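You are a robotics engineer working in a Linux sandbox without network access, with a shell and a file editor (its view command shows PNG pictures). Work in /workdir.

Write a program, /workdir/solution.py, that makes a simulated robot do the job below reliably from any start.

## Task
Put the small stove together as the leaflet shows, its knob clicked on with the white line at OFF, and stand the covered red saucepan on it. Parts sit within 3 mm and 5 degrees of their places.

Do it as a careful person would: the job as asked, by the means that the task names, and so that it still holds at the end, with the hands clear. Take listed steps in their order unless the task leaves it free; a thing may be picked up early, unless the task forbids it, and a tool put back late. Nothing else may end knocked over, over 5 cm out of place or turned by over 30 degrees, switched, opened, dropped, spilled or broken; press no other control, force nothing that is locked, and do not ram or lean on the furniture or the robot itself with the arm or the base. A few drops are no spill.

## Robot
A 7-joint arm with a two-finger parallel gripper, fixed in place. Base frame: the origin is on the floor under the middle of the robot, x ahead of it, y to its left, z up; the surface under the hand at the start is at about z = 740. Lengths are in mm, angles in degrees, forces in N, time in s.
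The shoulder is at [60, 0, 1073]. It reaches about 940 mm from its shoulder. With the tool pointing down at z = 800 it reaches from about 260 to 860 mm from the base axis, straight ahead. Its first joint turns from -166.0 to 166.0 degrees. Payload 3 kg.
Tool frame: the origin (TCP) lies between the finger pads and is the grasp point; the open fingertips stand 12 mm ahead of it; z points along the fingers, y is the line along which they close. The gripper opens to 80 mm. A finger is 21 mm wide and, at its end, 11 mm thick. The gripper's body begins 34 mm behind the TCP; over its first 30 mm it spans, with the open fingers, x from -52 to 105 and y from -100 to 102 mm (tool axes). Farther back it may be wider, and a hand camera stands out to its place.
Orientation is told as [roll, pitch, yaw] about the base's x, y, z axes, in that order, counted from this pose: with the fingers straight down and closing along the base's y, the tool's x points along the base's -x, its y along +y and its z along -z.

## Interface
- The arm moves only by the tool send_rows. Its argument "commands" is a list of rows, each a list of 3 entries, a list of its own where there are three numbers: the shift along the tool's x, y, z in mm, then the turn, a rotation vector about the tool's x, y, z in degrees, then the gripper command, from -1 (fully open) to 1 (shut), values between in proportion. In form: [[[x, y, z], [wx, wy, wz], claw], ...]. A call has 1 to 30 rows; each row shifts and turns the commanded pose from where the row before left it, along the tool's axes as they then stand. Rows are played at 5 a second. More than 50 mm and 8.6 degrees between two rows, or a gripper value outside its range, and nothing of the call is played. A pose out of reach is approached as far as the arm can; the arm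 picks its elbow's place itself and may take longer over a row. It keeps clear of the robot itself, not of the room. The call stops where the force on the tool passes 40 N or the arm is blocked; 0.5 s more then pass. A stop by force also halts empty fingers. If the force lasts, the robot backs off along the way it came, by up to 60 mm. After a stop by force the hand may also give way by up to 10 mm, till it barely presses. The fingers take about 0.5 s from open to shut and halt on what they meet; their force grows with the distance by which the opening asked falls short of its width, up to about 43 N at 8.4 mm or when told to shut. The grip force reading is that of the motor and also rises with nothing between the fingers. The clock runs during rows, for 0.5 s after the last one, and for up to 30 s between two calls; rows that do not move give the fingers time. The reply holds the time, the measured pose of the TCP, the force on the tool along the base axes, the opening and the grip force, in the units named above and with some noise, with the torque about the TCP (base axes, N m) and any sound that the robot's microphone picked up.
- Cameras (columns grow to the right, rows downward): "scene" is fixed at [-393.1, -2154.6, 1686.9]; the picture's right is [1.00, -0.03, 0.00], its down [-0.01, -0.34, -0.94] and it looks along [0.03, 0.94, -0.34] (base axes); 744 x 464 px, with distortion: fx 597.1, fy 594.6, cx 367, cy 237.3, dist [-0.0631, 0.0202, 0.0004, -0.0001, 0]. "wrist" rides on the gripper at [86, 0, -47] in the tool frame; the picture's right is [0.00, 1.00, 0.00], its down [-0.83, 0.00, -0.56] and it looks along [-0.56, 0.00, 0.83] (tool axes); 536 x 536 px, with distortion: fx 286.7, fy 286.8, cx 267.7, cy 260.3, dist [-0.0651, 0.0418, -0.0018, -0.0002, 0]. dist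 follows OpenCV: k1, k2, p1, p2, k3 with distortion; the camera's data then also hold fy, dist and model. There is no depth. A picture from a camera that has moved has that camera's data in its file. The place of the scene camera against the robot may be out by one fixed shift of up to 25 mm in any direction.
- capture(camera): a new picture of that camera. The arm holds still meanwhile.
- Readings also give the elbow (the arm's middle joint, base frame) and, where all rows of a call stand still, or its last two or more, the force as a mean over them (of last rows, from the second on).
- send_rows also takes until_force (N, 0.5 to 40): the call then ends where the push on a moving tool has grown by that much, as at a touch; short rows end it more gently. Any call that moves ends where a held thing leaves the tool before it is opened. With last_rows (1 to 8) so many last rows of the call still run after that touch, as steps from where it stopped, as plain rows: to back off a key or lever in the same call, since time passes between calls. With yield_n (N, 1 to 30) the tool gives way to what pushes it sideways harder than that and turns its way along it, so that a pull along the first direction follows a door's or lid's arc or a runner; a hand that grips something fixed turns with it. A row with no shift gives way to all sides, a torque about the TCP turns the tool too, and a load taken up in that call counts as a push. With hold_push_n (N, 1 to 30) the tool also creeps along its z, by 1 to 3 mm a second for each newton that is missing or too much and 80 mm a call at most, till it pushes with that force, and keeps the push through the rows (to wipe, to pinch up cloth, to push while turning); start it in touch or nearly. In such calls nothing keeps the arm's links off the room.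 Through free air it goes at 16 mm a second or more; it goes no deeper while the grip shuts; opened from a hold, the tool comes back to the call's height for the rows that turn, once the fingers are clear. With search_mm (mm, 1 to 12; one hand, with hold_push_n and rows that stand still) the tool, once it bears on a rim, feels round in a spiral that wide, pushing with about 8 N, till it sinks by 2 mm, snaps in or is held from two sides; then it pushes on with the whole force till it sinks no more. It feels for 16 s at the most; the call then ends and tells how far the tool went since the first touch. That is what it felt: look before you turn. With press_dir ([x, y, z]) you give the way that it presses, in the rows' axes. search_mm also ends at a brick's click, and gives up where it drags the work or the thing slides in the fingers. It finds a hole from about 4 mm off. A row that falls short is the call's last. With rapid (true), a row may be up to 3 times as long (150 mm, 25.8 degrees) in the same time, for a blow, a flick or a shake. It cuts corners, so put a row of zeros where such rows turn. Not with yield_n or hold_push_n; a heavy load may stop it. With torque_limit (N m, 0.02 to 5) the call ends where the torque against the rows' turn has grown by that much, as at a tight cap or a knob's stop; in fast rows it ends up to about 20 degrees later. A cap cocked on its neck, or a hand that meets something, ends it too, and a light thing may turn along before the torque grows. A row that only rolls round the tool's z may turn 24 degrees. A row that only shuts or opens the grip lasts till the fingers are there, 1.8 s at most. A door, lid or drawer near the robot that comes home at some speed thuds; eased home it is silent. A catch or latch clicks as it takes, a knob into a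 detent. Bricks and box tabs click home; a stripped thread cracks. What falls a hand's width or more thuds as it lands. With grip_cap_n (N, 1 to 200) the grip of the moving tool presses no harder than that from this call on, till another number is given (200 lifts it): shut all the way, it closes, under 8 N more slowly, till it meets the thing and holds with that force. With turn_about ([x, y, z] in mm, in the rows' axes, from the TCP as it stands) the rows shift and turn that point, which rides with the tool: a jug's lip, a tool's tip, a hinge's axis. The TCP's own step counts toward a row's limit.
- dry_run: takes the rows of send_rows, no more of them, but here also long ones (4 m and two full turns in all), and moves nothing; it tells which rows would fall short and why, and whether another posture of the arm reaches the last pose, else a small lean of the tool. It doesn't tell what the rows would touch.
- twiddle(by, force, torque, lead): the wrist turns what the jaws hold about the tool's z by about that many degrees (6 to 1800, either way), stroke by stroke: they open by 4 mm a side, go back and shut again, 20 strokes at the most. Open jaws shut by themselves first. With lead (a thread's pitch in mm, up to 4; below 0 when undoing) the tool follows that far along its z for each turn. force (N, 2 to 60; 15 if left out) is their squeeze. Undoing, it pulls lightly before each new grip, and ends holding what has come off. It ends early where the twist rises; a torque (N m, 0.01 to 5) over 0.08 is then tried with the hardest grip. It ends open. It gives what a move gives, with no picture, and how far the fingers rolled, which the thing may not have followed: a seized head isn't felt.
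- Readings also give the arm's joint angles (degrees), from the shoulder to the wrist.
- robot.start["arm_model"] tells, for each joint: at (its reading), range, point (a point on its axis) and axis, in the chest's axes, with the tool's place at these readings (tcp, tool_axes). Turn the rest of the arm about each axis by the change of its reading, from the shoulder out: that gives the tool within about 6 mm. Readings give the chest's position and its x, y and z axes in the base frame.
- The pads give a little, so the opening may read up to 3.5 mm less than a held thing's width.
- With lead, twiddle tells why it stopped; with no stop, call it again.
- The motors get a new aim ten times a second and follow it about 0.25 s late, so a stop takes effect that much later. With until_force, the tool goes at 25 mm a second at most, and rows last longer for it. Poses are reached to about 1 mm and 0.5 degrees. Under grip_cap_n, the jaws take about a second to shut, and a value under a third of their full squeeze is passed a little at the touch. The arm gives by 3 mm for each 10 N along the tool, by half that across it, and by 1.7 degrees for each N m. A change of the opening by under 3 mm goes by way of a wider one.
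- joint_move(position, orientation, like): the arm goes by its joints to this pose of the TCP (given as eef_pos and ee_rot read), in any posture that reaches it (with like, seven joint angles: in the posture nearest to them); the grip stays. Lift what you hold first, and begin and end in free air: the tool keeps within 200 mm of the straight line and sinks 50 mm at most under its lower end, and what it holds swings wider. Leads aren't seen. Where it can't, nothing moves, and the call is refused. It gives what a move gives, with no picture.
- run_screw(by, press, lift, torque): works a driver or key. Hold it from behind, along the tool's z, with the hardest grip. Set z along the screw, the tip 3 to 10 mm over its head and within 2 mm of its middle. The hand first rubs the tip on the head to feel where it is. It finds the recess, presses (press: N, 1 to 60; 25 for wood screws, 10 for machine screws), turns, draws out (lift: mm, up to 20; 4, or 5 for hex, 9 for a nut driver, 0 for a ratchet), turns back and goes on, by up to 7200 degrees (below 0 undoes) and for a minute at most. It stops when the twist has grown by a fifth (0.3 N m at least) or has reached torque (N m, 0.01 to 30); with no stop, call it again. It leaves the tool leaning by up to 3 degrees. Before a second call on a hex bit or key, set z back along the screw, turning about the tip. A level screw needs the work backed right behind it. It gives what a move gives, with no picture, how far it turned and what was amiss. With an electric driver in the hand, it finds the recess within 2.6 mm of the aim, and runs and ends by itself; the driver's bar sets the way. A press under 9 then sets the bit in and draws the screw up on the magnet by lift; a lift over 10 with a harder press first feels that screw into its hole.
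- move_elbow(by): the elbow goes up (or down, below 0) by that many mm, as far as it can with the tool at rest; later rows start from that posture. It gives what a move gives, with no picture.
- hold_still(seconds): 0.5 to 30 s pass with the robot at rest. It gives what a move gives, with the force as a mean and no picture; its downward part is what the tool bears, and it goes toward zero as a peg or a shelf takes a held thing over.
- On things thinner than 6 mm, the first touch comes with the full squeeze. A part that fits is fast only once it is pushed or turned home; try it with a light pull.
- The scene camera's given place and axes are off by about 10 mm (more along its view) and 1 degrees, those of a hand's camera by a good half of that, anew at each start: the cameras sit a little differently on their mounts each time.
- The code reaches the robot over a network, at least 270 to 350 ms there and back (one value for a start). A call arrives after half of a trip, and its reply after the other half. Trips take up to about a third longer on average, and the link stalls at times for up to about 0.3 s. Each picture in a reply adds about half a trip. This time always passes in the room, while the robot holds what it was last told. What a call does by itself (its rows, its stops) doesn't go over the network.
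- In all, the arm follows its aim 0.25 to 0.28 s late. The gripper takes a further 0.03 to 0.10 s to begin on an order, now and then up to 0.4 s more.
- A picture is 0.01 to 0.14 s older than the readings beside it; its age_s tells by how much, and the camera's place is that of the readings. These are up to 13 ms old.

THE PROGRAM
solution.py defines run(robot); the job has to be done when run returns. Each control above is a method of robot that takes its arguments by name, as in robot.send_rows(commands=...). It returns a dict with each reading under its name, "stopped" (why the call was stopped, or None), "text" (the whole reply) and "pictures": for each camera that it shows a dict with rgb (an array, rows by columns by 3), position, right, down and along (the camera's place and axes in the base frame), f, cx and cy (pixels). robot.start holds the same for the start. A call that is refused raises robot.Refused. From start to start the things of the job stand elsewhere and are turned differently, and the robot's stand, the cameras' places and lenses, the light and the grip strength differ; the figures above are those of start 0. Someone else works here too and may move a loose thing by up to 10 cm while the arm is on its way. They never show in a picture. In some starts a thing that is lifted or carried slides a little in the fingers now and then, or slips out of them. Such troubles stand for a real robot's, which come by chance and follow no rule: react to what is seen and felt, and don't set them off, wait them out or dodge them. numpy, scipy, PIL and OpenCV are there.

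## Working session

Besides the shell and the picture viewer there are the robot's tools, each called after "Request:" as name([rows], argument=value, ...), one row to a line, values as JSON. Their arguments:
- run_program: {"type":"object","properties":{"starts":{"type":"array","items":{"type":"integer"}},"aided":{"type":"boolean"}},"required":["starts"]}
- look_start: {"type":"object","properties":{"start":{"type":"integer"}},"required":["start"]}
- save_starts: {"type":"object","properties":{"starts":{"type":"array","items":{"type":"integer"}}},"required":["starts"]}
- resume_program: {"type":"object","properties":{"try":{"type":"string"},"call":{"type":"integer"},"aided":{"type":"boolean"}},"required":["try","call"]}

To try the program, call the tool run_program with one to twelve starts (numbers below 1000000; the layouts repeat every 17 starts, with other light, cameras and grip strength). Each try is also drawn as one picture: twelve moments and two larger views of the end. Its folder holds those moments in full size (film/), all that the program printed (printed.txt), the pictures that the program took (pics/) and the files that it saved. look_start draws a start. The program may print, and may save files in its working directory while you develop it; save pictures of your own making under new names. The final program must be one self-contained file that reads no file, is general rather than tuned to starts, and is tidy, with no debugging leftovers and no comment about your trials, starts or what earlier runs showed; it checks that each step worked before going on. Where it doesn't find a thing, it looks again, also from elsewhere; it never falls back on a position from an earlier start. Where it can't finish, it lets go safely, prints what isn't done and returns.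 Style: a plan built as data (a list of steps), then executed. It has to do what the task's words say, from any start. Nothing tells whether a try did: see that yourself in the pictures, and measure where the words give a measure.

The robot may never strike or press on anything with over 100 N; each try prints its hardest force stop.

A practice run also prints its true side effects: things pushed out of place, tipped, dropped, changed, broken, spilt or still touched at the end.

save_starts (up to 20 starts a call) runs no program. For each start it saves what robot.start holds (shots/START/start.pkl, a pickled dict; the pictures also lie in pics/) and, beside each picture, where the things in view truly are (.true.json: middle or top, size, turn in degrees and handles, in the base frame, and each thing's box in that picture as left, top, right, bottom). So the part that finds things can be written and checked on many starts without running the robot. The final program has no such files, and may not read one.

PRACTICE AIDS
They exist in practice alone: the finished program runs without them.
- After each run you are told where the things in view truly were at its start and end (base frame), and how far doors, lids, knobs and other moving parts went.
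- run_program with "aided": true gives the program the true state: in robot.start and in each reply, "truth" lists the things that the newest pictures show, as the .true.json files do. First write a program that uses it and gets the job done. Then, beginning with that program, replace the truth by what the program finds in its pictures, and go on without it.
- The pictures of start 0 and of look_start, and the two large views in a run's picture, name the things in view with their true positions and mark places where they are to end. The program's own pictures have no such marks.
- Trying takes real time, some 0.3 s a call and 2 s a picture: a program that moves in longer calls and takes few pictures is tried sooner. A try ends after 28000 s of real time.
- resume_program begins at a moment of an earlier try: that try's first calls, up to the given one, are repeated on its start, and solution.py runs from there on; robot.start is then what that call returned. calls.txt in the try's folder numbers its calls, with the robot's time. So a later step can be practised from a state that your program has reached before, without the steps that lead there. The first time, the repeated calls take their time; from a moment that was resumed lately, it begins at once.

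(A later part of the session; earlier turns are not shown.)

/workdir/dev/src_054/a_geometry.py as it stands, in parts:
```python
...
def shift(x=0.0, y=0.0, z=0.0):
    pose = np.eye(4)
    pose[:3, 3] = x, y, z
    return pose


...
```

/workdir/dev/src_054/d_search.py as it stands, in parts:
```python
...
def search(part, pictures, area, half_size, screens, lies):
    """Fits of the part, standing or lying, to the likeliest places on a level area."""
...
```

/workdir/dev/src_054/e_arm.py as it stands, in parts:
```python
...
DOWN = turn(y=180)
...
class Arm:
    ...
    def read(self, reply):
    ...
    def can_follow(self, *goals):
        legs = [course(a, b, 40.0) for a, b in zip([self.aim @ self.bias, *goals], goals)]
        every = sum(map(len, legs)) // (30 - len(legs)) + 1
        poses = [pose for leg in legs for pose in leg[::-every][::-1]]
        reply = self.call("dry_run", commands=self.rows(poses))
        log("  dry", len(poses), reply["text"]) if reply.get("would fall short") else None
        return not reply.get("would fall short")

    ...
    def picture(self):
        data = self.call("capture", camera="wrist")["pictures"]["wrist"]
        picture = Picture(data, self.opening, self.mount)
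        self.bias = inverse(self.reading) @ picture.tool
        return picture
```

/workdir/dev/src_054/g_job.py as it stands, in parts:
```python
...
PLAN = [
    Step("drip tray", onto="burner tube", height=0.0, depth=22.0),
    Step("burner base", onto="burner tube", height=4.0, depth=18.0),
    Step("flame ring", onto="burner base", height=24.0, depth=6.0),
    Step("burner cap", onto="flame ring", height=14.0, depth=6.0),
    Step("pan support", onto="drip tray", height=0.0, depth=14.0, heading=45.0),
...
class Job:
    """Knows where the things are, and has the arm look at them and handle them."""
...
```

```bash
cd /workdir; ls runs/054_start1722 | head -30; cat runs/054_start1722/printed.txt; head -5 runs/054_start1722/calls.txt; cat dev/t64.py; cat dev/x51.py; grep -n -v dry_run runs/054_start1722/calls.txt | tail -90 | cut -c1-150
```

```text
calls.txt
film
film.png
pics
printed.txt
solution.py
Setback: the hand met something on its way to the burner cap.
Setback: the hand cannot get at the burner cap.
Setback: the hand cannot get at the burner cap.
Setback: the hand cannot get at the burner cap.
Setback: the hand cannot get at the burner cap.
Setback: the hand cannot get at the burner cap.
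Setback: the hand cannot get at the burner cap.
Setback: the hand cannot get at the burner cap.
Setback: the hand cannot get at the burner cap.
Setback: the hand cannot get at the burner cap.
Setback: the hand cannot get at the burner cap.
Setback: the hand cannot get at the burner cap.
Setback: the hand cannot get at the burner cap.
Setback: the hand cannot get at the burner cap.
Setback: the hand cannot get at the burner cap.
Setback: the hand cannot get at the burner cap.
Setback: the hand cannot get at the burner cap.
Setback: the hand cannot get at the burner cap.
Stopped: the burner cap could not be put in its place.
Not in place: burner cap, pan support, knob, saucepan, lid.
1 0.9 s send_rows
2 2.7 s send_rows
3 3.0 s dry_run
4 6.7 s send_rows
5 7.0 s capture
import json,glob,sys,numpy as np,cv2
run=sys.argv[1]
caps=[l.split() for l in open(f'runs/{run}/calls.txt') if 'capture' in l]
files=sorted(glob.glob(f'runs/{run}/pics/*_wrist.json'))[1:]
print(len(caps),len(files))
a,b=float(sys.argv[2]),float(sys.argv[3])
for c,f in zip(caps,files):
    if a<float(c[1])<b:
        d=json.load(open(f)); R=np.array([d['right'],d['down'],d['along']]).T
        z=R@np.array([0,-0.56,0.83]); x=R@np.array([0,-0.83,-0.56]); t=np.array(d['position'])-85.75*x+47.3*z
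        if t[2]<900: print(c[0],c[1],f.split('/')[-1][:3],np.round(t),np.round(z,2),np.round(x,2))
def _run(robot):
    job = Job(robot); d = pickle.load(open('/workdir/dev/s1711.pkl', 'rb'))
    job.set_stove(d[0]); job.fixtures += [(Box(*zip(a, b)), p) for a, b, p in d[1]]; job.places = dict(d[2]); job.arm.mount.error = d[3]
    for s in PLAN[:3]: job.places[s.part] = job.true_seat(s)
    job.places['burner cap'] = shift(319, 837, 740)
    job.arm.picture()
    try: job.carry_out(PLAN[:4])
    except Trouble as t: print("Stopped", t)
    job.withdraw()
134:134 272.1 s send_rows
135:135 272.4 s capture
136:136 274.8 s send_rows
137:137 276.7 s send_rows
138:138 279.1 s send_rows
139:139 279.4 s capture
142:142 286.0 s send_rows
143:143 286.3 s capture
145:145 288.9 s send_rows
146:146 289.2 s capture
147:147 292.4 s send_rows
148:148 292.7 s capture
149:149 294.2 s send_rows
150:150 295.2 s send_rows
151:151 298.9 s send_rows
152:152 300.1 s send_rows
153:153 301.9 s send_rows
154:154 303.9 s send_rows
155:155 305.1 s send_rows
156:156 305.4 s capture
157:157 307.4 s send_rows
158:158 307.7 s capture
159:159 309.2 s send_rows
161:161 315.7 s send_rows
162:162 316.0 s capture
163:163 319.2 s send_rows
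164:164 319.5 s capture
165:165 321.2 s send_rows
166:166 323.2 s send_rows
167:167 324.4 s send_rows
168:168 325.4 s send_rows
169:169 327.6 s send_rows
170:170 328.9 s send_rows
171:171 329.9 s send_rows
172:172 331.1 s send_rows
173:173 333.0 s send_rows
174:174 335.2 s send_rows
175:175 336.6 s send_rows
179:179 338.6 s send_rows
214:214 368.5 s send_rows
215:215 369.6 s send_rows
219:219 371.7 s send_rows
254:254 403.9 s send_rows
255:255 405.1 s send_rows
259:259 407.2 s send_rows
294:294 436.1 s send_rows
295:295 437.2 s send_rows
299:299 439.3 s send_rows
334:334 469.1 s send_rows
335:335 470.2 s send_rows
339:339 472.3 s send_rows
374:374 498.5 s send_rows
375:375 499.7 s send_rows
379:379 501.8 s send_rows
414:414 530.3 s send_rows
415:415 531.5 s send_rows
419:419 533.7 s send_rows
454:454 560.1 s send_rows
455:455 561.3 s send_rows
459:459 563.4 s send_rows
494:494 588.3 s send_rows
495:495 589.5 s send_rows
499:499 591.6 s send_rows
534:534 618.6 s send_rows
535:535 619.9 s send_rows
539:539 622.0 s send_rows
574:574 647.2 s send_rows
575:575 648.4 s send_rows
579:579 650.4 s send_rows
614:614 678.5 s send_rows
615:615 679.7 s send_rows
619:619 681.8 s send_rows
654:654 708.1 s send_rows
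655:655 709.3 s send_rows
659:659 711.4 s send_rows
694:694 735.6 s send_rows
695:695 736.7 s send_rows
699:699 738.8 s send_rows
734:734 770.2 s send_rows
735:735 771.4 s send_rows
739:739 773.5 s send_rows
774:774 804.4 s send_rows
775:775 805.5 s send_rows
779:779 807.6 s send_rows
814:814 836.2 s send_rows
815:815 837.4 s send_rows
819:819 839.4 s send_rows
854:854 866.6 s send_rows
855:855 867.8 s send_rows
859:859 871.3 s send_rows
```

```bash
cd /workdir; sed -n 155,222p runs/054_start1722/calls.txt | tr '\n' ';'; python3 dev/t64.py 054_start1722 280 345; ls runs/054_start1722/film; ls runs/054_start1722/pics | tail -4; cat dev/mk.sh; cat dev/full.py; sed -n 375,392p src/g_job.py
```

```text
155 305.1 s send_rows;156 305.4 s capture;157 307.4 s send_rows;158 307.7 s capture;159 309.2 s send_rows;160 310.6 s dry_run;161 315.7 s send_rows;162 316.0 s capture;163 319.2 s send_rows;164 319.5 s capture;165 321.2 s send_rows;166 323.2 s send_rows;167 324.4 s send_rows;168 325.4 s send_rows;169 327.6 s send_rows;170 328.9 s send_rows;171 329.9 s send_rows;172 331.1 s send_rows;173 333.0 s send_rows;174 335.2 s send_rows;175 336.6 s send_rows;176 336.9 s dry_run;177 337.2 s dry_run;178 337.5 s dry_run;179 338.6 s send_rows;180 339.6 s dry_run;181 339.9 s dry_run;182 340.3 s dry_run;183 340.9 s dry_run;184 341.2 s dry_run;185 341.6 s dry_run;186 342.1 s dry_run;187 342.4 s dry_run;188 342.8 s dry_run;189 343.3 s dry_run;190 343.7 s dry_run;191 344.1 s dry_run;192 344.7 s dry_run;193 345.0 s dry_run;194 345.6 s dry_run;195 345.9 s dry_run;196 346.2 s dry_run;197 346.5 s dry_run;198 346.8 s dry_run;199 347.1 s dry_run;200 347.4 s dry_run;201 348.4 s dry_run;202 349.1 s dry_run;203 349.4 s dry_run;204 349.7 s dry_run;205 350.0 s dry_run;206 350.3 s dry_run;207 350.6 s dry_run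;208 351.1 s dry_run;209 351.3 s dry_run;210 366.4 s dry_run;211 366.7 s dry_run;212 367.0 s dry_run;213 367.3 s dry_run;214 368.5 s send_rows;215 369.6 s send_rows;216 369.9 s dry_run;217 370.2 s dry_run;218 370.5 s dry_run;219 371.7 s send_rows;220 372.9 s dry_run;221 373.2 s dry_run;222 373.6 s dry_run;49 49
148 292.7 172 [429. 530. 881.] [-0.08 -0.15 -0.99] [-0.47 -0.87  0.17]
162 316.0 187 [ 24. 762. 889.] [ 0.21 -0.13 -0.97] [ 0.33 -0.92  0.2 ]
164 319.5 190 [ 24. 762. 815.] [ 0.2  -0.13 -0.97] [ 0.33 -0.92  0.2 ]
00_0s.png
01_30s.png
02_87s.png
03_117s.png
04_177s.png
05_226s.png
06_269s.png
07_337s.png
08_467s.png
09_588s.png
10_734s.png
11_871s.png
187_wrist.json
187_wrist.png
190_wrist.json
190_wrist.png
#!/bin/bash
# usage: dev/mk.sh [experiment file]
cd /workdir
if [ -n "$1" ]; then cat src/[a-z]_*.py dev/tail_dev.py "$@" > solution.py; else cat src/[a-z]_*.py | grep -vE '^\s*log\(' > solution.py; fi
python3 -m py_compile solution.py && echo ok
_lines = []
def log(*words):
    if not words: return
    line = f"#{CALLS[0]} " + " ".join(map(_fmt, words)); _lines.append(line)
    open("log.txt", "w").write("\n".join(_lines) + "\n")
    if words and str(words[0]).startswith("TROUBLE"): print(line[:130])
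_run = run
def run(robot):
    _run(Counting(robot)); print("cpu", round(time.process_time()))
    if "small steel stove" in TRUTH:
        st = TRUTH["small steel stove"]; F = shift(*st["centre"][:2], 746) @ turn(z=st["yaw"] + 90) @ shift(25, 10, 0); o = []
        for n, back, x, y, z, yaw, per in (("drip tray",0,0,0,828,0,0),("burner base",0,0,0,840,0,0),("brass flame ring",0,0,0,859,0,0),("burner cap",0,0,0,871,0,0),("small pan support",0,0,0,853,0,90),("stove knob",0,-123,-82,837,0,360),("red saucepan",57.2,0,0,926,160,360),("red saucepan lid",0,0,0,967,0,0)):
            t = TRUTH.get(n)
            if t is None: o.append("?"); continue
            c = np.array(t["centre"]) - back * turn(z=t["yaw"])[:3, 0]
            o.append(f"{n.split()[-1]} {np.hypot(*(c - apply(F, (x, y, 0)))[:2]):.1f}/{c[2] - z:.0f}" + (f"/{wrap(t['yaw'] - st['yaw'] - yaw, per):.0f}d" if per else "") + (f" TILT{t['tilt']}" if t.get("tilt") else ""))
        print(" | ".join(o))
        """The best of the places for the held part that the arm can get to; None if there is none."""
        name, grasp = self.held
        for cost, place in islice(self.suitable(name, places, grasp), 10):
            if cost < most and self.arm.can_follow(grasp.tool(place, HOVER), grasp.tool(place)):
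                return place
        return None

    # ------------------------------------------------------------ handling

    def still_suits(self, name, grasp, expected):
        """Whether a grasp that was chosen for the expected pose of a part suits the pose last measured."""
        place, others = self.places[name], self.obstacles(name)
        return (apart(place, expected) < 5 and angle_between(place, expected) < 8 and stretch(grasp.tool(place)) < 716.5
                and way_room(grasp, place, others) > min(2.5, way_room(grasp, expected, others) - 1))

    def hover(self, step):
        """Brings the hand over the step's part, choosing the grasp anew while closer looks speak against it.
```

View /workdir/runs/054_start1722/film.png

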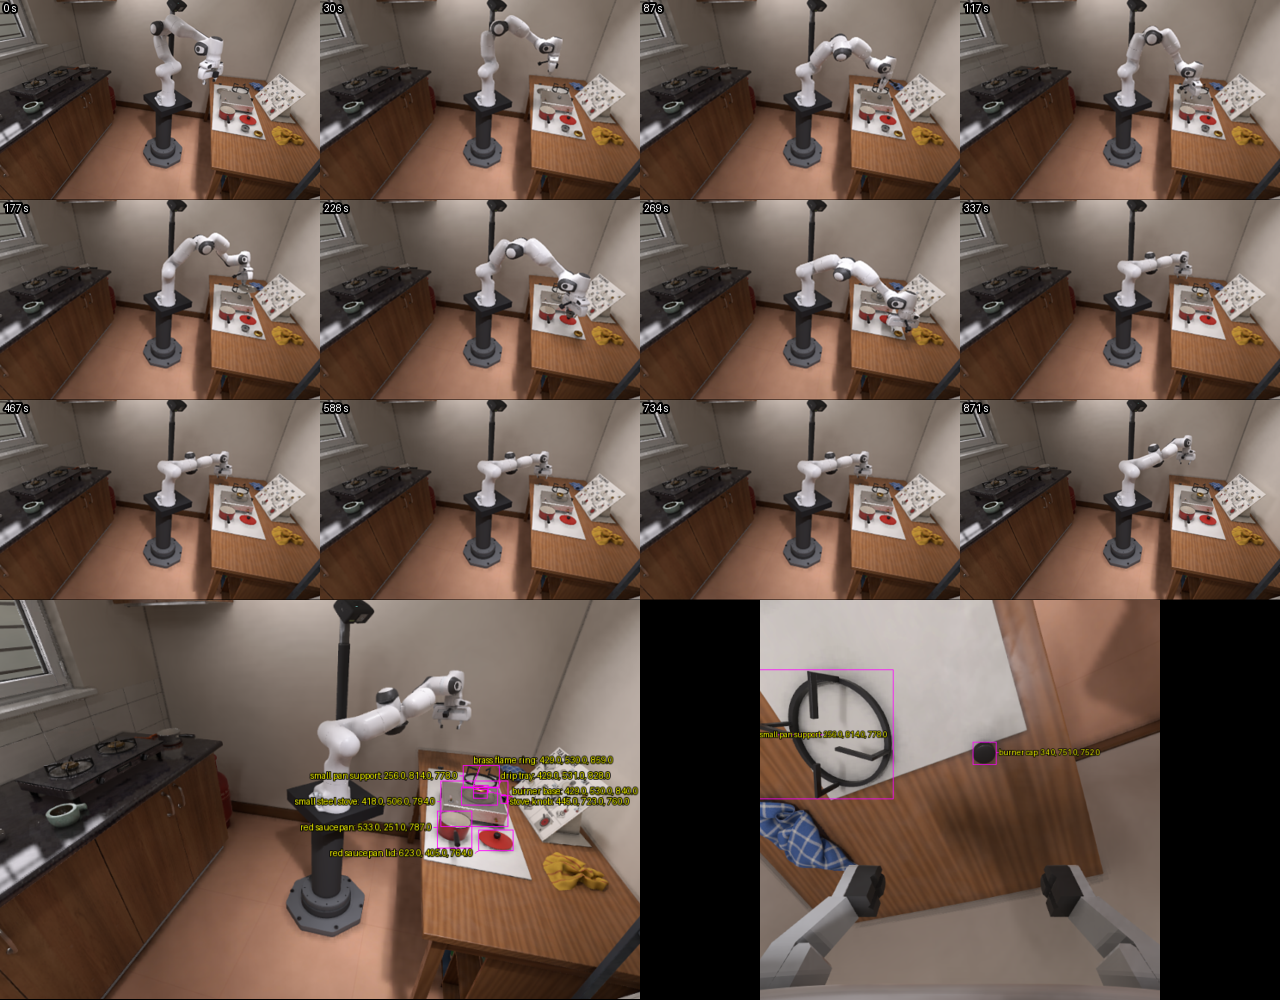

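```bash
cd /workdir; cat dev/tail_dev.py; cat > solution.py <<'E'
def run(robot):
    print(robot.start["text"])
    print(robot.start["arm_model"] if "arm_model" in robot.start else "")
E
```

```text
# ================= development only
import pickle, time, traceback
np.set_printoptions(precision=2, suppress=True, linewidth=200)
def _fmt(w):
    if isinstance(w, Fit): return f"[s{w.score:.2f} c{w.colour:.2f} n{w.points}]"
    if isinstance(w, np.ndarray) and w.shape == (4, 4): return f"({' '.join(f'{v:.1f}' for v in w[:3,3])}|{' '.join(f'{v:.1f}' for v in rotation_vector(w))})"
    if isinstance(w, np.ndarray): return "[" + " ".join(f"{v:.1f}" for v in w) + "]"
    return str(w)[:400]
CALLS = [0]; ARM = []; TRUTH = {}
def log(*words): words and print(f"#{CALLS[0]}", *map(_fmt, words))
class Counting:
    def __init__(s, r): s._r = r; s.start = r.start; s.Refused = r.Refused
    def __getattr__(s, n):
        def f(**k):
            CALLS[0] += 1
            r = getattr(s._r, n)(**k)
            for t in r.get("truth") or []:
                if "centre" in t: TRUTH[t["name"]] = t
            if n == "send_rows":
                extra = " | ".join(l for l in r["text"].split("\n") if l.split(":")[0] not in ("time", "eef_pos", "ee_rot", "contact_force", "moment", "grip_width", "gripper_force", "joint angles", "elbow", "chest position", "chest axes", "joints allow a turn about the tool's z of", "mean force"))
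                ARM.append(f"#{CALLS[0]} {len(k['commands'])}r {r['eef_pos']} {r['ee_rot']} F{r['contact_force']} w{r['grip_width']} q{r['joint angles']} {extra[:300]}")
                open("arm.txt", "w").write("\n".join(ARM) + "\n")
            return r
        return f
def dump(job, tag):
    pickle.dump(dict(stove=job.stove, leaflet=[(f[0].low, f[0].high, f[1]) for f in job.fixtures[3:]], places=job.places, held=None, error=job.arm.mount.error, claw=job.arm.claw, calls=CALLS[0]), open(f"state_{CALLS[0]}.pkl", "wb"))
    log("state", tag)
def load(job, path):
    d = pickle.load(open(path, "rb"))
    job.stove, job.places, job.held, job.arm.mount.error, job.arm.claw = d["stove"], d["places"], d["held"], d["error"], d["claw"]
    job.fixtures = [(box, job.stove) for box in (STOVE_BODY, STOVE_INLET, WORK_BOARD)] + [(Box(*zip(a, b)), p) for a, b, p in d["leaflet"]]
    CALLS[0] = d["calls"]
def tries(job, f, *a):
    for k in range(3):
        try: return f(*a)
        except Trouble as t:
            log('TROUBLE', t)
            if job.held: raise
            job.arm.grip(job.arm.opening+10); job.arm.move(shift(z=60) @ job.arm.pose); job.arm.grip(80)
FITS = []
_measure = Job.measure
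def _recording(self, name, guess, pictures, spread, *more, **k):
    r = _measure(self, name, guess, pictures, spread, *more, **k)
    FITS.append(dict(call=CALLS[0], name=name, guess=guess, spread=spread, pose=r, pics=[(p.stated[:3, 3], p.opening) for p in pictures], error=self.arm.mount.error))
    pickle.dump(FITS, open("fits.pkl", "wb"))
    return r
Job.measure = _recording
def from_log(job, run):
    import re
    L = open(f"/workdir/runs/{run}/log.txt").read().split("\n")
    P = lambda l: (lambda v: shift(*v[:3]) @ turn(*v[3:]))([float(x) for x in re.findall(r"\(([^()]*\|[^()]*)\)", l)[-1].replace("|", " ").split()])
    line = [l for l in L if " stove (" in l][0]; stove = P(line); upto = int(line.split()[0][1:])
    job.set_stove(stove); job.fixtures += [(Box((0, 150), (-260, 260), (-60, 300)), stove @ shift(230) @ turn(y=29))]
    for l in L:
        m = re.match(r"#(\d+) found (.*) \[", l)
        if m and int(m[1]) <= upto: job.places[m[2]] = stove @ P(l)
    job.arm.mount.error = pickle.load(open(f"/workdir/runs/{run}/fits.pkl", "rb"))[0]["error"]
    CALLS[0] = upto
```

Request:
resume_program(try="054_start1722", call=172)

```text
start 1722: the program ran to its end; ended at 328 s after 0 calls; force stops 0; side effects: none; picture: runs/055_start1722/film.png
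truly, at the start (base frame, mm): small steel stove middle [418.0, 506.0, 794.0], turned -48.0 degrees; drip tray middle [196.0, 627.0, 753.0], turned 132.0 degrees; burner base middle [684.0, 277.0, 761.0], turned 132.0 degrees; brass flame ring middle [765.0, 319.0, 756.0], turned 6.0 degrees; small pan support middle [256.0, 814.0, 778.0], turned 142.0 degrees; red saucepan middle [533.0, 251.0, 787.0], turned -48.0 degrees; red saucepan lid middle [623.0, 405.0, 764.0], turned 132.0 degrees; stove knob middle [445.0, 723.0, 760.0], turned 108.0 degrees
truly, at the end (base frame, mm): small steel stove middle [418.0, 506.0, 794.0], turned -48.0 degrees; drip tray middle [429.0, 531.0, 828.0], turned 53.0 degrees; burner base middle [429.0, 530.0, 840.0], turned 159.0 degrees; brass flame ring middle [430.0, 530.0, 859.0], turned -72.0 degrees; burner cap middle [34.0, 751.0, 752.0], turned -14.0 degrees; small pan support middle [256.0, 814.0, 778.0], turned 142.0 degrees; red saucepan middle [533.0, 251.0, 787.0], turned -48.0 degrees; red saucepan lid middle [623.0, 405.0, 764.0], turned 132.0 degrees; stove knob middle [445.0, 723.0, 760.0], turned 108.0 degrees; blue tea towel middle [311.0, 1061.0, 758.0]; white work board middle [408.0, 510.0, 743.0], turned -48.0 degrees
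time: 328.1
eef_pos: [33.9, 749.7, 759.3]
ee_rot: [-8.2, 9.9, 109.9]
contact_force: [1.4, 1.1, 2.2]
mean force: [1.02, 0.4, 1.5]
moment: [0.04, 0.05, -0.04]
grip_width: 59.7
gripper_force: 0.0
joint angles: [87.9, 68.2, 11.5, 55.8, -23.6, 65.7, -6.2]
elbow: [55.4, 325.2, 1116.4]
joints allow a turn about the tool's z of: [140.0, -210.0]
chest position: [0.0, 0.1, 1072.9]
chest axes: [[1.0, 0.0, 0.0], [0.0, 1.0, 0.0], [0.0, 0.0, 1.0]]
{'at': [10.09, -29.05, 1.16, 144.17, 0.62, 64.88, 10.84], 'range': [[-164.0, 164.0], [-99.0, 99.0], [-164.0, 164.0], [6.0, 174.0], [-164.0, 164.0], [-33.0, 179.0], [-209.0, 119.0]], 'point': [[60.0, 0.0, 0.0], [60.0, 0.0, 0.0], [-91.1, -26.9, 276.2], [-20.4, -12.6, 316.3], [355.3, 60.2, 227.9], [355.3, 60.2, 227.9], [441.7, 76.8, 120.9]], 'axis': [[0.0, 0.0, 1.0], [-0.1752, 0.9845, 0.0], [-0.4781, -0.0851, 0.8742], [-0.1926, 0.9812, -0.0098], [0.8892, 0.1703, -0.4246], [-0.1881, 0.9822, 0.0], [0.0, 0.0, -1.0]], 'slides': [False, False, False, False, False, False, False], 'tcp': [441.7, 76.8, 20.9], 'tool_axes': [[-1.0, 0.0001, 0.0], [0.0001, 1.0, 0.0], [0.0, 0.0, -1.0]]}
```

```bash
cd /workdir; cat > dev/x53.py <<'E'
def _run(robot):
    print(robot.start["text"])
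    job = Job(robot); arm = job.arm
    for name, rows in (("still", [[[0,0,0],[0,0,0],-1]]), ("up", [[[0,0,-20],[0,0,0],-1]]), ("down", [[[0,0,20],[0,0,0],-1]])):
        print(name, robot.dry_run(commands=rows)["text"])
    for goal in (shift(z=60) @ arm.pose, shift(z=-60) @ arm.pose, shift(0, -100, 100) @ arm.pose, shift(400, 400, 1100) @ DOWN):
        print(goal[:3,3], arm.can_follow(goal))
    print("\n".join(_lines))
E
dev/mk.sh dev/full.py dev/x53.py
```

```text
ok
```

Request:
resume_program(try="054_start1722", call=175)

```text
start 1722: the program ran to its end; ended at 335 s after 7 calls; force stops 0; side effects: none; picture: runs/056_start1722/film.png
truly, at the start (base frame, mm): small steel stove middle [418.0, 506.0, 794.0], turned -48.0 degrees; drip tray middle [196.0, 627.0, 753.0], turned 132.0 degrees; burner base middle [684.0, 277.0, 761.0], turned 132.0 degrees; brass flame ring middle [765.0, 319.0, 756.0], turned 6.0 degrees; small pan support middle [256.0, 814.0, 778.0], turned 142.0 degrees; red saucepan middle [533.0, 251.0, 787.0], turned -48.0 degrees; red saucepan lid middle [623.0, 405.0, 764.0], turned 132.0 degrees; stove knob middle [445.0, 723.0, 760.0], turned 108.0 degrees
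truly, at the end (base frame, mm): small steel stove middle [418.0, 506.0, 794.0], turned -48.0 degrees; drip tray middle [429.0, 531.0, 828.0], turned 53.0 degrees; burner base middle [429.0, 530.0, 840.0], turned 159.0 degrees; brass flame ring middle [430.0, 530.0, 859.0], turned -72.0 degrees; burner cap middle [34.0, 751.0, 752.0], turned -14.0 degrees; small pan support middle [256.0, 814.0, 778.0], turned 142.0 degrees; red saucepan middle [533.0, 251.0, 787.0], turned -48.0 degrees; red saucepan lid middle [623.0, 405.0, 764.0], turned 132.0 degrees; stove knob middle [445.0, 723.0, 760.0], turned 108.0 degrees; blue tea towel middle [311.0, 1061.0, 758.0]
time: 333.2
eef_pos: [33.0, 749.8, 827.4]
ee_rot: [-8.3, 9.9, 109.5]
contact_force: [-0.4, 0.1, 0.0]
mean force: [-0.16, 0.02, -0.08]
moment: [0.04, 0.0, -0.02]
grip_width: 79.8
gripper_force: 0.1
joint angles: [87.3, 60.7, 12.4, 59.4, -22.9, 69.8, -6.3]
elbow: [56.9, 315.4, 1159.2]
joints allow a turn about the tool's z of: [140.0, -210.0]
chest position: [0.0, 0.1, 1072.9]
chest axes: [[1.0, 0.0, 0.0], [0.0, 1.0, 0.0], [0.0, 0.0, 1.0]]
still every row is in reach
up every row is in reach
down every row is in reach
[ 33.  749.8 887.4] True
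[ 33.  749.8 767.4] True
[ 33.  649.8 927.4] True
[ 400.  400. 1100.] True

cpu 1
```

```bash
cd /workdir; cat > dev/x54.py <<'E'
ATTEMPTS = 4
PLAN[4:] = []
E
dev/mk.sh dev/full.py dev/x54.py; sed -n 1,110p src/a_geometry.py
```

```text
ok
"""Assembles the tea burner of the leaflet and stands the covered saucepan on it.

Lengths are in mm, angles in degrees, forces in N.  A pose is a 4 x 4 matrix.
The frame of a part has its origin under its middle and z along its axis.
"""
import re
from collections import Counter
from contextlib import suppress
from copy import copy
from dataclasses import dataclass, replace
from functools import cache
from heapq import heappop, heappush
from itertools import combinations, islice, product

import cv2
import numpy as np
from scipy.optimize import differential_evolution, least_squares
from scipy.spatial.transform import Rotation

TABLE = 740.0
BOARD = TABLE + 6.0
UP = np.array([0.0, 0.0, 1.0])


class Trouble(Exception):
    """A step did not work out."""


class OutOfReach(Trouble):
    """The hand did not get to a pose, though nothing stopped it."""


# ---------------------------------------------------------------- poses

def shift(x=0.0, y=0.0, z=0.0):
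    pose = np.eye(4)
    pose[:3, 3] = x, y, z
    return pose


def turn(x=0.0, y=0.0, z=0.0):
    """The pose of a rotation vector."""
    pose = np.eye(4)
    pose[:3, :3] = cv2.Rodrigues(np.radians([x, y, z]))[0]
    return pose


def rotation_vector(pose):
    return Rotation.from_matrix(pose[:3, :3]).as_rotvec(degrees=True)


def inverse(pose):
    return np.linalg.inv(pose)


def apply(pose, points):
    return np.asarray(points, float) @ pose[:3, :3].T + pose[:3, 3]


def unit(vectors):
    return vectors / (np.linalg.norm(vectors, axis=-1, keepdims=True) + 1e-12)


def wrap(angle, period=360.0):
    return (angle + period / 2) % period - period / 2


def bearing(vector):
    return np.degrees(np.arctan2(vector[1], vector[0]))


def heading(pose):
    return bearing(pose[:3, 0])


def lean(pose):
    return np.degrees(np.arccos(np.clip(pose[2, 2], -1, 1)))


def tumbled(pose):
    return lean(pose) > 40


def upright(pose):
    return shift(*pose[:3, 3]) @ turn(z=heading(pose))


def apart(a, b):
    return np.linalg.norm(a[:3, 3] - b[:3, 3])


def angle_between(a, b):
    return np.linalg.norm(rotation_vector(inverse(a) @ b))


def around(count):
    """Unit vectors, evenly spread round the z axis."""
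    angles = np.arange(count) * 2 * np.pi / count
    return np.c_[np.cos(angles), np.sin(angles), np.zeros(count)]


# ---------------------------------------------------------------- shapes

class Box:
    def __init__(self, x, y, z, yaw=0.0):
        self.frame = turn(z=yaw)
        self.low, self.high = np.array([x, y, z], float).T

    def corners(self):
        return apply(self.frame, list(product(*zip(self.low, self.high))))
```

Request:
run_program(starts=[1722])

```text
start 1722: the program ran to its end; ended at 340 s after 194 calls; force stops 0; side effects: none; picture: runs/057_start1722/film.png
truly, at the start (base frame, mm): small steel stove middle [418.0, 506.0, 794.0], turned -48.0 degrees; drip tray middle [196.0, 627.0, 753.0], turned 132.0 degrees; burner base middle [684.0, 277.0, 761.0], turned 132.0 degrees; brass flame ring middle [765.0, 319.0, 756.0], turned 6.0 degrees; small pan support middle [256.0, 814.0, 778.0], turned 142.0 degrees; red saucepan middle [533.0, 251.0, 787.0], turned -48.0 degrees; red saucepan lid middle [623.0, 405.0, 764.0], turned 132.0 degrees; stove knob middle [445.0, 723.0, 760.0], turned 108.0 degrees
truly, at the end (base frame, mm): small steel stove middle [418.0, 506.0, 794.0], turned -48.0 degrees; drip tray middle [429.0, 531.0, 828.0], turned 97.0 degrees; burner base middle [430.0, 530.0, 840.0], turned 158.0 degrees; brass flame ring middle [430.0, 531.0, 859.0], turned -28.0 degrees; burner cap middle [430.0, 530.0, 871.0], turned 11.0 degrees; small pan support middle [256.0, 814.0, 778.0], turned 142.0 degrees; red saucepan middle [533.0, 251.0, 787.0], turned -48.0 degrees; red saucepan lid middle [623.0, 405.0, 764.0], turned 132.0 degrees; stove knob middle [445.0, 723.0, 760.0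], turned 108.0 degrees; white work board middle [408.0, 510.0, 743.0], turned -48.0 degrees; leaflet middle [628.0, 786.0, 873.0], turned -41.0 degrees
The stove is put together and the covered saucepan stands on it.
cpu 74
```

```bash
cd /workdir; cat runs/054_start1722/pics/190_wrist.json; echo; cat runs/054_start1722/pics/172_wrist.json; echo; grep -n "class Picture" -A62 src/c_vision.py; grep -n "class Mount" -A25 src/*.py; grep -n "cap" runs/057_start1722/log.txt; cat > solution.py <<'E'
def run(robot):
    print(robot.start["text"])
E
```

```text
{"position": [43.2, 689.0, 877.8], "right": [-0.9204, -0.3631, -0.1444], "down": [-0.3904, 0.8385, 0.3802], "along": [-0.017, 0.4063, -0.9136], "f": 286.7, "cx": 267.7, "cy": 260.3, "fy": 286.8, "dist": [-0.0651, 0.0418, -0.0018, -0.0002, 0], "model": "radial", "age_s": 0.032}
{"position": [392.5, 463.2, 942.6], "right": [-0.8797, 0.4755, -0.0034], "down": [0.4327, 0.8035, 0.4088], "along": [0.1971, 0.3582, -0.9126], "f": 286.7, "cx": 267.7, "cy": 260.3, "fy": 286.8, "dist": [-0.0651, 0.0418, -0.0018, -0.0002, 0], "model": "radial", "age_s": 0.023}
21:class Picture:
22-    STATED_MOUNT = shift(85.75, 0, -47.3) @ turn(y=-34.2) @ turn(z=90)
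23-
24-    def __init__(self, data, opening, mount):
25-        self.mount, self.opening = mount, opening
26-        self.rgb = np.ascontiguousarray(data["rgb"], np.uint8)
27-        self.stated = shift(*data["position"])
28-        left, _, right = np.linalg.svd(np.array([data["right"], data["down"], data["along"]], float).T)
29-        self.stated[:3, :3] = left @ right
30-        self.focal = np.array([data["f"], data.get("fy", data["f"])], float)
31-        self.centre = np.array([data["cx"], data["cy"]], float)
32-        self.distortion = np.array(data.get("dist", np.zeros(5)), float)
33-        self.tool = self.stated @ inverse(self.STATED_MOUNT)
34-        self.free = self.mask_hand()
35-        self.carried = []
36-        self.balanced = (self.rgb / self.white()).astype(np.float32)
37-        self.tones = cv2.GaussianBlur(np.sqrt(0.85 * self.balanced + 0.02), (0, 0), 0.6)
38-
39-    @property
40-    def pose(self):
41-        return self.stated @ self.mount.error
42-
43-    @property
44-    def eye(self):
45-        return self.pose[:3, 3]
46-
47-    def white(self):
48-        """The colour that pale grey things have in this picture."""
49-        colours = self.rgb[::4, ::4].reshape(-1, 3).astype(float)
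50-        most, least = colours.max(1), colours.min(1)
51-        pale = colours[(least > 0.7 * most) & (most > 60) & (most < 245)]
52-        return np.median(pale, axis=0) if len(pale) > 100 else np.full(3, 150.0)
53-
54-    def mask_hand(self):
55-        mask = np.ones(self.rgb.shape[:2], np.uint8)
56-        for box in finger_boxes(self.opening):
57-            cv2.fillConvexPoly(mask, cv2.convexHull(self.project(apply(self.tool, box.corners())).astype(np.int32)), 0)
58-        mask[-45:] = 0
59-        uncertain = np.array_equal(self.mount.error, np.eye(4))
60-        size = 51 if uncertain else 7
61-        return cv2.erode(mask, np.ones((size, size), np.uint8)) > 0
62-
63-    def project(self, points):
64-        pose = self.pose
65-        local = (points - pose[:3, 3]) @ pose[:3, :3]
66-        depth = np.maximum(local[..., 2], 1e-3)
67-        x, y = (local[..., 0] / depth).clip(-2, 2), (local[..., 1] / depth).clip(-2, 2)
68-        k1, k2, p1, p2, k3 = self.distortion
69-        r2 = x * x + y * y
70-        gain = 1 + r2 * (k1 + r2 * (k2 + r2 * k3))
71-        return np.stack([x * gain + 2 * p1 * x * y + p2 * (r2 + 2 * x * x),
72-                         y * gain + 2 * p2 * x * y + p1 * (r2 + 2 * y * y)], -1) * self.focal + self.centre
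73-
74-    def rays(self, pixels):
75-        """Unit directions in the camera's frame."""
76-        flat = ((pixels - self.centre) / self.focal).reshape(-1, 1, 2)
77-        flat = cv2.undistortPoints(flat, np.eye(3), self.distortion).reshape(-1, 2)
78-        return unit(np.c_[flat, np.ones(len(flat))])
79-
80-    def shows(self, pixels):
81-        rows, columns = self.free.shape
82-        u, v = pixels[..., 0], pixels[..., 1]
83-        inside = (u > 2) & (u < columns - 3) & (v > 2) & (v < rows - 3)
src/c_vision.py:13:class Mount:
src/c_vision.py-14-    """How far the hand camera sits off its stated place, and how firmly that is known in each direction."""
src/c_vision.py-15-
src/c_vision.py-16-    def __init__(self):
src/c_vision.py-17-        self.error = np.eye(4)
src/c_vision.py-18-        self.firmness = np.zeros((6, 6))
src/c_vision.py-19-
src/c_vision.py-20-
src/c_vision.py-21-class Picture:
src/c_vision.py-22-    STATED_MOUNT = shift(85.75, 0, -47.3) @ turn(y=-34.2) @ turn(z=90)
src/c_vision.py-23-
src/c_vision.py-24-    def __init__(self, data, opening, mount):
src/c_vision.py-25-        self.mount, self.opening = mount, opening
src/c_vision.py-26-        self.rgb = np.ascontiguousarray(data["rgb"], np.uint8)
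src/c_vision.py-27-        self.stated = shift(*data["position"])
src/c_vision.py-28-        left, _, right = np.linalg.svd(np.array([data["right"], data["down"], data["along"]], float).T)
src/c_vision.py-29-        self.stated[:3, :3] = left @ right
src/c_vision.py-30-        self.focal = np.array([data["f"], data.get("fy", data["f"])], float)
src/c_vision.py-31-        self.centre = np.array([data["cx"], data["cy"]], float)
src/c_vision.py-32-        self.distortion = np.array(data.get("dist", np.zeros(5)), float)
src/c_vision.py-33-        self.tool = self.stated @ inverse(self.STATED_MOUNT)
src/c_vision.py-34-        self.free = self.mask_hand()
src/c_vision.py-35-        self.carried = []
src/c_vision.py-36-        self.balanced = (self.rgb / self.white()).astype(np.float32)
src/c_vision.py-37-        self.tones = cv2.GaussianBlur(np.sqrt(0.85 * self.balanced + 0.02), (0, 0), 0.6)
src/c_vision.py-38-
8:#35 found burner cap [s0.73 c0.96 n121] (-146.8 425.1 -2.1|-22.1 -7.8 -41.3)
65:#160 STEP burner cap 1
66:#162 grasp burner cap 2.81 (31.5 753.6 762.0|-16.4 0.1 110.1) 32.4 True
67:#164   measure burner cap 1 [s0.91 c1.00 n53] (-0.2 0.5 0.1|0.5 -0.1 0.0) 22.6
68:#166   measure burner cap 2 [s0.83 c1.00 n132] (-0.0 0.1 0.2|0.2 0.0 -0.0) 22.4
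72:#171   measure burner cap 3 [s0.74 c1.00 n246] (0.4 -0.7 0.5|-0.6 -0.2 0.0) 23.0
74:#175   held burner cap [s0.75 c0.98 n64] (-0.4 0.2 -0.2|-0.5 0.1 0.0)
75:#179   held burner cap [s0.76 c0.96 n65] (-0.4 0.2 -0.3|-0.7 0.1 0.0)
76:#182   held burner cap [s0.81 c0.94 n63] (-0.3 0.0 -0.1|-0.3 -0.0 0.0)
78:#184   held burner cap [s0.73 c0.92 n63] (-0.3 0.1 -0.1|-0.3 -0.0 -0.0)
81:#193   measure burner cap 2 [s0.86 c0.98 n149] (-0.1 -0.1 0.1|0.1 0.1 0.0) 0.0
```

Request:
resume_program(try="054_start1722", call=164)

```text
start 1722: the program ran to its end; ended at 316 s after 0 calls; force stops 0; side effects: none; picture: runs/058_start1722/film.png
truly, at the start (base frame, mm): small steel stove middle [418.0, 506.0, 794.0], turned -48.0 degrees; drip tray middle [196.0, 627.0, 753.0], turned 132.0 degrees; burner base middle [684.0, 277.0, 761.0], turned 132.0 degrees; brass flame ring middle [765.0, 319.0, 756.0], turned 6.0 degrees; small pan support middle [256.0, 814.0, 778.0], turned 142.0 degrees; red saucepan middle [533.0, 251.0, 787.0], turned -48.0 degrees; red saucepan lid middle [623.0, 405.0, 764.0], turned 132.0 degrees; stove knob middle [445.0, 723.0, 760.0], turned 108.0 degrees
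truly, at the end (base frame, mm): small steel stove middle [418.0, 506.0, 794.0], turned -48.0 degrees; drip tray middle [429.0, 531.0, 828.0], turned 53.0 degrees; burner base middle [429.0, 530.0, 840.0], turned 159.0 degrees; brass flame ring middle [430.0, 530.0, 859.0], turned -72.0 degrees; burner cap middle [34.0, 751.0, 752.0], turned -14.0 degrees; small pan support middle [256.0, 814.0, 778.0], turned 142.0 degrees; red saucepan middle [533.0, 251.0, 787.0], turned -48.0 degrees; red saucepan lid middle [623.0, 405.0, 764.0], turned 132.0 degrees; stove knob middle [445.0, 723.0, 760.0], turned 108.0 degrees; blue tea towel middle [311.0, 1061.0, 758.0]
taken
```

```bash
cd /workdir; ls runs/056_start1722/film runs/055_start1722/film; python3 - <<'E'
import cv2,glob,numpy as np
a=[cv2.imread(f) for f in ('runs/054_start1722/film/07_337s.png','runs/054_start1722/film/08_467s.png',sorted(glob.glob('runs/056_start1722/film/*'))[-1],'runs/054_start1722/film/11_871s.png')]
print([x.shape for x in a])
h,w=a[0].shape[:2]
c=[cv2.resize(x[int(.12*h):int(.62*h),int(.42*w):int(.9*w)],(560,364)) for x in a]
cv2.imwrite('dev/cmp.png',np.vstack([np.hstack(c[:2]),np.hstack(c[2:])]))
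E
sed -n 55,90p runs/057_start1722/log.txt; grep -E "^#1(5[5-9]|6|7[0-5])" runs/057_start1722/arm.txt
```

```text
runs/055_start1722/film:
00_0s.png
01_15s.png
02_38s.png
03_81s.png
04_100s.png
05_115s.png
06_164s.png
07_190s.png
08_224s.png
09_251s.png
10_299s.png
11_328s.png

runs/056_start1722/film:
00_327s.png
01_327s.png
02_327s.png
03_327s.png
04_327s.png
05_327s.png
06_335s.png
07_335s.png
08_335s.png
09_335s.png
10_335s.png
11_335s.png
[(400, 640, 3), (400, 640, 3), (400, 640, 3), (400, 640, 3)]
#139   gripped 57.0 [-0.2 0.6 -0.5] (-0.2 -0.0 0.1|-0.1 0.0 -0.0)
#142   held flame ring [s0.71 c0.84 n313] (-0.1 0.4 -0.2|0.2 0.1 -0.0)
#146   held flame ring [s0.61 c0.84 n313] (-0.0 0.4 -0.1|0.2 -0.0 -0.0)
#149   held flame ring [s0.63 c0.85 n313] (0.0 0.4 -0.1|0.2 0.0 -0.0)
#149   remeasure burner base [s0.69 c0.00 n593] (0.1 0.2 0.2|0.0 0.0 0.0)
#151   held flame ring [s0.66 c0.84 n313] (0.0 0.3 0.0|0.1 0.0 -0.0)
#152     settle (-0.9 -0.5 0.0|0.1 -0.2 0.1)
#153   down stopped in row 13: [-0.2 0.4 0.1] (-0.5 0.2 0.0|-0.2 0.0 -0.2)
#160   measure flame ring 2 [s0.56 c0.99 n496] (1.2 0.3 0.2|-0.2 -0.4 0.0) 0.5
#160   seated (0.6 -0.7 0.2|-0.5 -0.1 -75.2)
#160 STEP burner cap 1
#162 grasp burner cap 2.81 (31.5 753.6 762.0|-16.4 0.1 110.1) 32.4 True
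#164   measure burner cap 1 [s0.91 c1.00 n53] (-0.2 0.5 0.1|0.5 -0.1 0.0) 22.6
#166   measure burner cap 2 [s0.83 c1.00 n132] (-0.0 0.1 0.2|0.2 0.0 -0.0) 22.4
#166   wrist room 40.0
#170     settle (0.0 0.2 0.1|-0.1 -0.1 0.2)
#170   at grasp False (0.0 0.2 0.1|-0.1 -0.1 0.2)
#171   measure burner cap 3 [s0.74 c1.00 n246] (0.4 -0.7 0.5|-0.6 -0.2 0.0) 23.0
#172   gripped 30.9 [-0.7 0.5 0.2] (-0.1 -0.0 0.1|-0.1 -0.0 -0.0)
#175   held burner cap [s0.75 c0.98 n64] (-0.4 0.2 -0.2|-0.5 0.1 0.0)
#179   held burner cap [s0.76 c0.96 n65] (-0.4 0.2 -0.3|-0.7 0.1 0.0)
#182   held burner cap [s0.81 c0.94 n63] (-0.3 0.0 -0.1|-0.3 -0.0 0.0)
#182   remeasure flame ring [s0.64 c0.00 n649] (-0.2 0.2 -0.2|0.1 -0.0 0.0)
#184   held burner cap [s0.73 c0.92 n63] (-0.3 0.1 -0.1|-0.3 -0.0 -0.0)
#185     settle (-0.3 -0.5 0.0|0.0 0.1 0.0)
#186   down stopped in row 13: [0.2 -0.2 -0.2] (-0.3 -0.1 0.4|-0.1 -0.1 -0.0)
#193   measure burner cap 2 [s0.86 c0.98 n149] (-0.1 -0.1 0.1|0.1 0.1 0.0) 0.0
#193   seated (-0.1 -0.3 0.6|-0.0 -0.0 -15.0)
#16 13r [527.6, 209.0, 1030.1] [0.1, 0.6, 42.2] F[-0.3, 0.1, -0.3] w79.9 q[15.8, -3.1, 8.2, 128.4, 0.5, 55.2, -18.5] 
#155 6r [430.8, 530.5, 892.9] [0.1, 9.9, 106.8] F[0.3, 0.9, -0.2] w68.1 q[38.0, 34.5, 21.9, 97.8, -23.2, 58.7, -36.1] 
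#156 6r [430.5, 530.4, 924.0] [0.1, 10.0, 106.8] F[-0.1, -1.0, -0.9] w68.1 q[37.4, 31.8, 22.7, 97.2, -21.9, 61.8, -37.2] 
#157 1r [430.5, 530.4, 923.9] [0.1, 10.0, 106.8] F[-0.8, 0.4, 0.2] w79.9 q[37.5, 31.8, 22.7, 97.2, -21.9, 61.8, -37.2] 
#159 5r [430.3, 529.6, 998.4] [0.1, 9.9, 106.8] F[-0.5, -0.4, -0.5] w79.9 q[36.6, 26.5, 24.3, 94.0, -19.0, 69.7, -39.6] 
#161 1r [430.3, 529.6, 998.1] [0.1, 10.0, 106.8] F[-0.7, 0.9, -0.4] w79.9 q[36.7, 26.5, 24.3, 94.0, -19.0, 69.7, -39.6] 
#163 20r [25.6, 759.7, 891.0] [-8.1, 11.2, 109.8] F[0.9, -1.2, 0.1] w79.9 q[83.7, 62.7, 24.6, 48.6, -32.3, 82.6, -5.7] 
#165 10r [24.7, 761.2, 815.2] [-8.5, 11.0, 110.2] F[0.2, 0.9, 0.0] w79.9 q[84.5, 68.9, 22.9, 48.1, -33.4, 76.5, -4.9] 
#167 1r [24.9, 761.2, 815.4] [-8.5, 11.0, 110.2] F[0.0, -0.2, 0.6] w49.9 q[84.5, 68.9, 22.9, 48.1, -33.4, 76.5, -4.9] 
#168 7r [25.6, 761.9, 784.5] [-8.5, 11.0, 110.2] F[-0.8, -0.3, 0.1] w49.9 q[85.3, 72.8, 22.2, 45.3, -33.6, 75.2, -5.1] 
#169 10r [31.2, 755.9, 762.3] [-8.1, 10.7, 109.8] F[-0.2, 0.2, -0.4] w49.9 q[84.0, 72.7, 22.0, 48.9, -33.8, 71.7, -4.0] 
#170 1r [31.3, 754.3, 762.0] [-8.2, 10.7, 109.8] F[0.2, -0.5, -0.6] w49.9 q[83.7, 72.2, 22.0, 50.0, -33.9, 71.3, -3.8] 
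#172 1r [31.3, 754.4, 761.9] [-8.1, 10.7, 109.8] F[-0.7, 0.5, 0.2] w30.9 q[83.7, 72.2, 22.0, 50.0, -33.9, 71.3, -3.8] 
#173 5r [31.4, 755.0, 787.8] [-8.1, 10.7, 109.8] F[0.0, -0.3, -0.6] w30.9 q[83.2, 69.1, 22.4, 52.0, -33.4, 72.5, -3.8] 
#174 8r [31.3, 753.9, 892.5] [-8.1, 10.7, 109.8] F[-0.1, 0.4, 0.0] w30.9 q[82.2, 59.4, 23.9, 54.5, -31.3, 79.7, -5.3] 
```

View /workdir/dev/cmp.png

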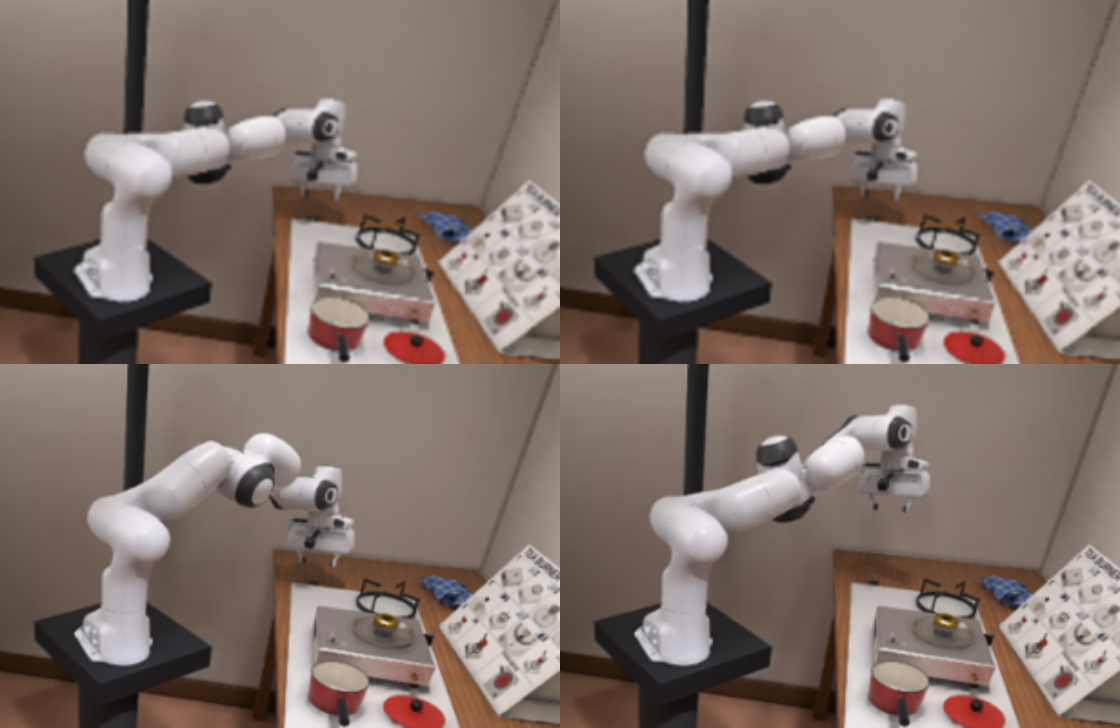

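```bash
cd /workdir; python3 - <<'E'
import glob,re,numpy as np
rows=[]
for f in sorted(glob.glob('runs/0[3-5]*/arm.txt')):
    q=[];
    for l in open(f):
        m=re.search(r'q\[([^\]]*)\]',l)
        if m: q.append([float(x) for x in m[1].split(',')])
    if len(q)<150: continue
    q=np.radians(q); sw=np.degrees(np.arcsin(np.sin(q[:,1])*np.sin(q[:,2])))
    rows.append((f.split('/')[1],len(q),round(abs(sw).max()),int((abs(sw)>25).sum()),round(np.degrees(abs(q[:,2])).max())))
print(len(rows)); print(sorted(r[2] for r in rows)); print([r for r in rows if r[2]>35])
E
cat > dev/x53.py <<'E'
def _run(robot):
    job = Job(robot); arm = job.arm
    def state(tag, r):
        arm.read(r); q = np.radians(arm.joints)
        print(tag, r["time"], r["eef_pos"], r["ee_rot"], arm.joints, r["elbow"], "swing", round(np.degrees(np.arcsin(np.sin(q[1]) * np.sin(q[2])))), r["stopped"], "|", r["text"].split("\n")[0][:200], "|", r["text"].split("\n")[-1][:200])
    arm.picture()
    home = arm.pose
    for by in (-60, -60, -60):
        state(f"elbow {by}", robot.move_elbow(by=by))
        print([arm.can_follow(goal) for goal in (shift(z=60) @ arm.pose, shift(z=-66) @ arm.pose, shift(0, -100, 100) @ arm.pose, shift(400, 400, 1100) @ DOWN)])
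    state("elbow up", robot.move_elbow(by=400))
    state("elbow up", robot.move_elbow(by=400))
    state("still", robot.send_rows(commands=[[[0,0,0],[0,0,0],-1]]))
    print("\n".join(l[:300] for l in _lines))
E
dev/mk.sh dev/full.py dev/x53.py
```

```text
68
[15, 16, 16, 16, 18, 18, 19, 19, 20, 20, 20, 20, 21, 21, 22, 22, 22, 22, 23, 23, 23, 24, 24, 24, 24, 24, 26, 26, 26, 27, 27, 27, 29, 29, 29, 29, 30, 30, 30, 30, 31, 31, 31, 31, 32, 33, 33, 34, 35, 35, 35, 35, 35, 36, 38, 39, 39, 40, 41, 41, 44, 45, 45, 46, 47, 48, 48, 58]
[('031_start19', 172, 47, 19, 95), ('036_start42', 230, 45, 18, 76), ('037_start30', 319, 45, 24, 97), ('044_start104', 331, 40, 8, 75), ('044_start105', 386, 58, 89, 143), ('044_start106', 208, 41, 18, 78), ('044_start110', 277, 46, 23, 138), ('045_start114', 224, 39, 3, 68), ('045_start118', 234, 41, 20, 86), ('046_start120', 259, 44, 23, 84), ('046_start122', 333, 48, 24, 144), ('047_start125', 250, 36, 2, 69), ('047_start131', 245, 48, 3, 130), ('047_start134', 189, 39, 6, 76), ('048_start140', 184, 38, 10, 78)]
ok
```

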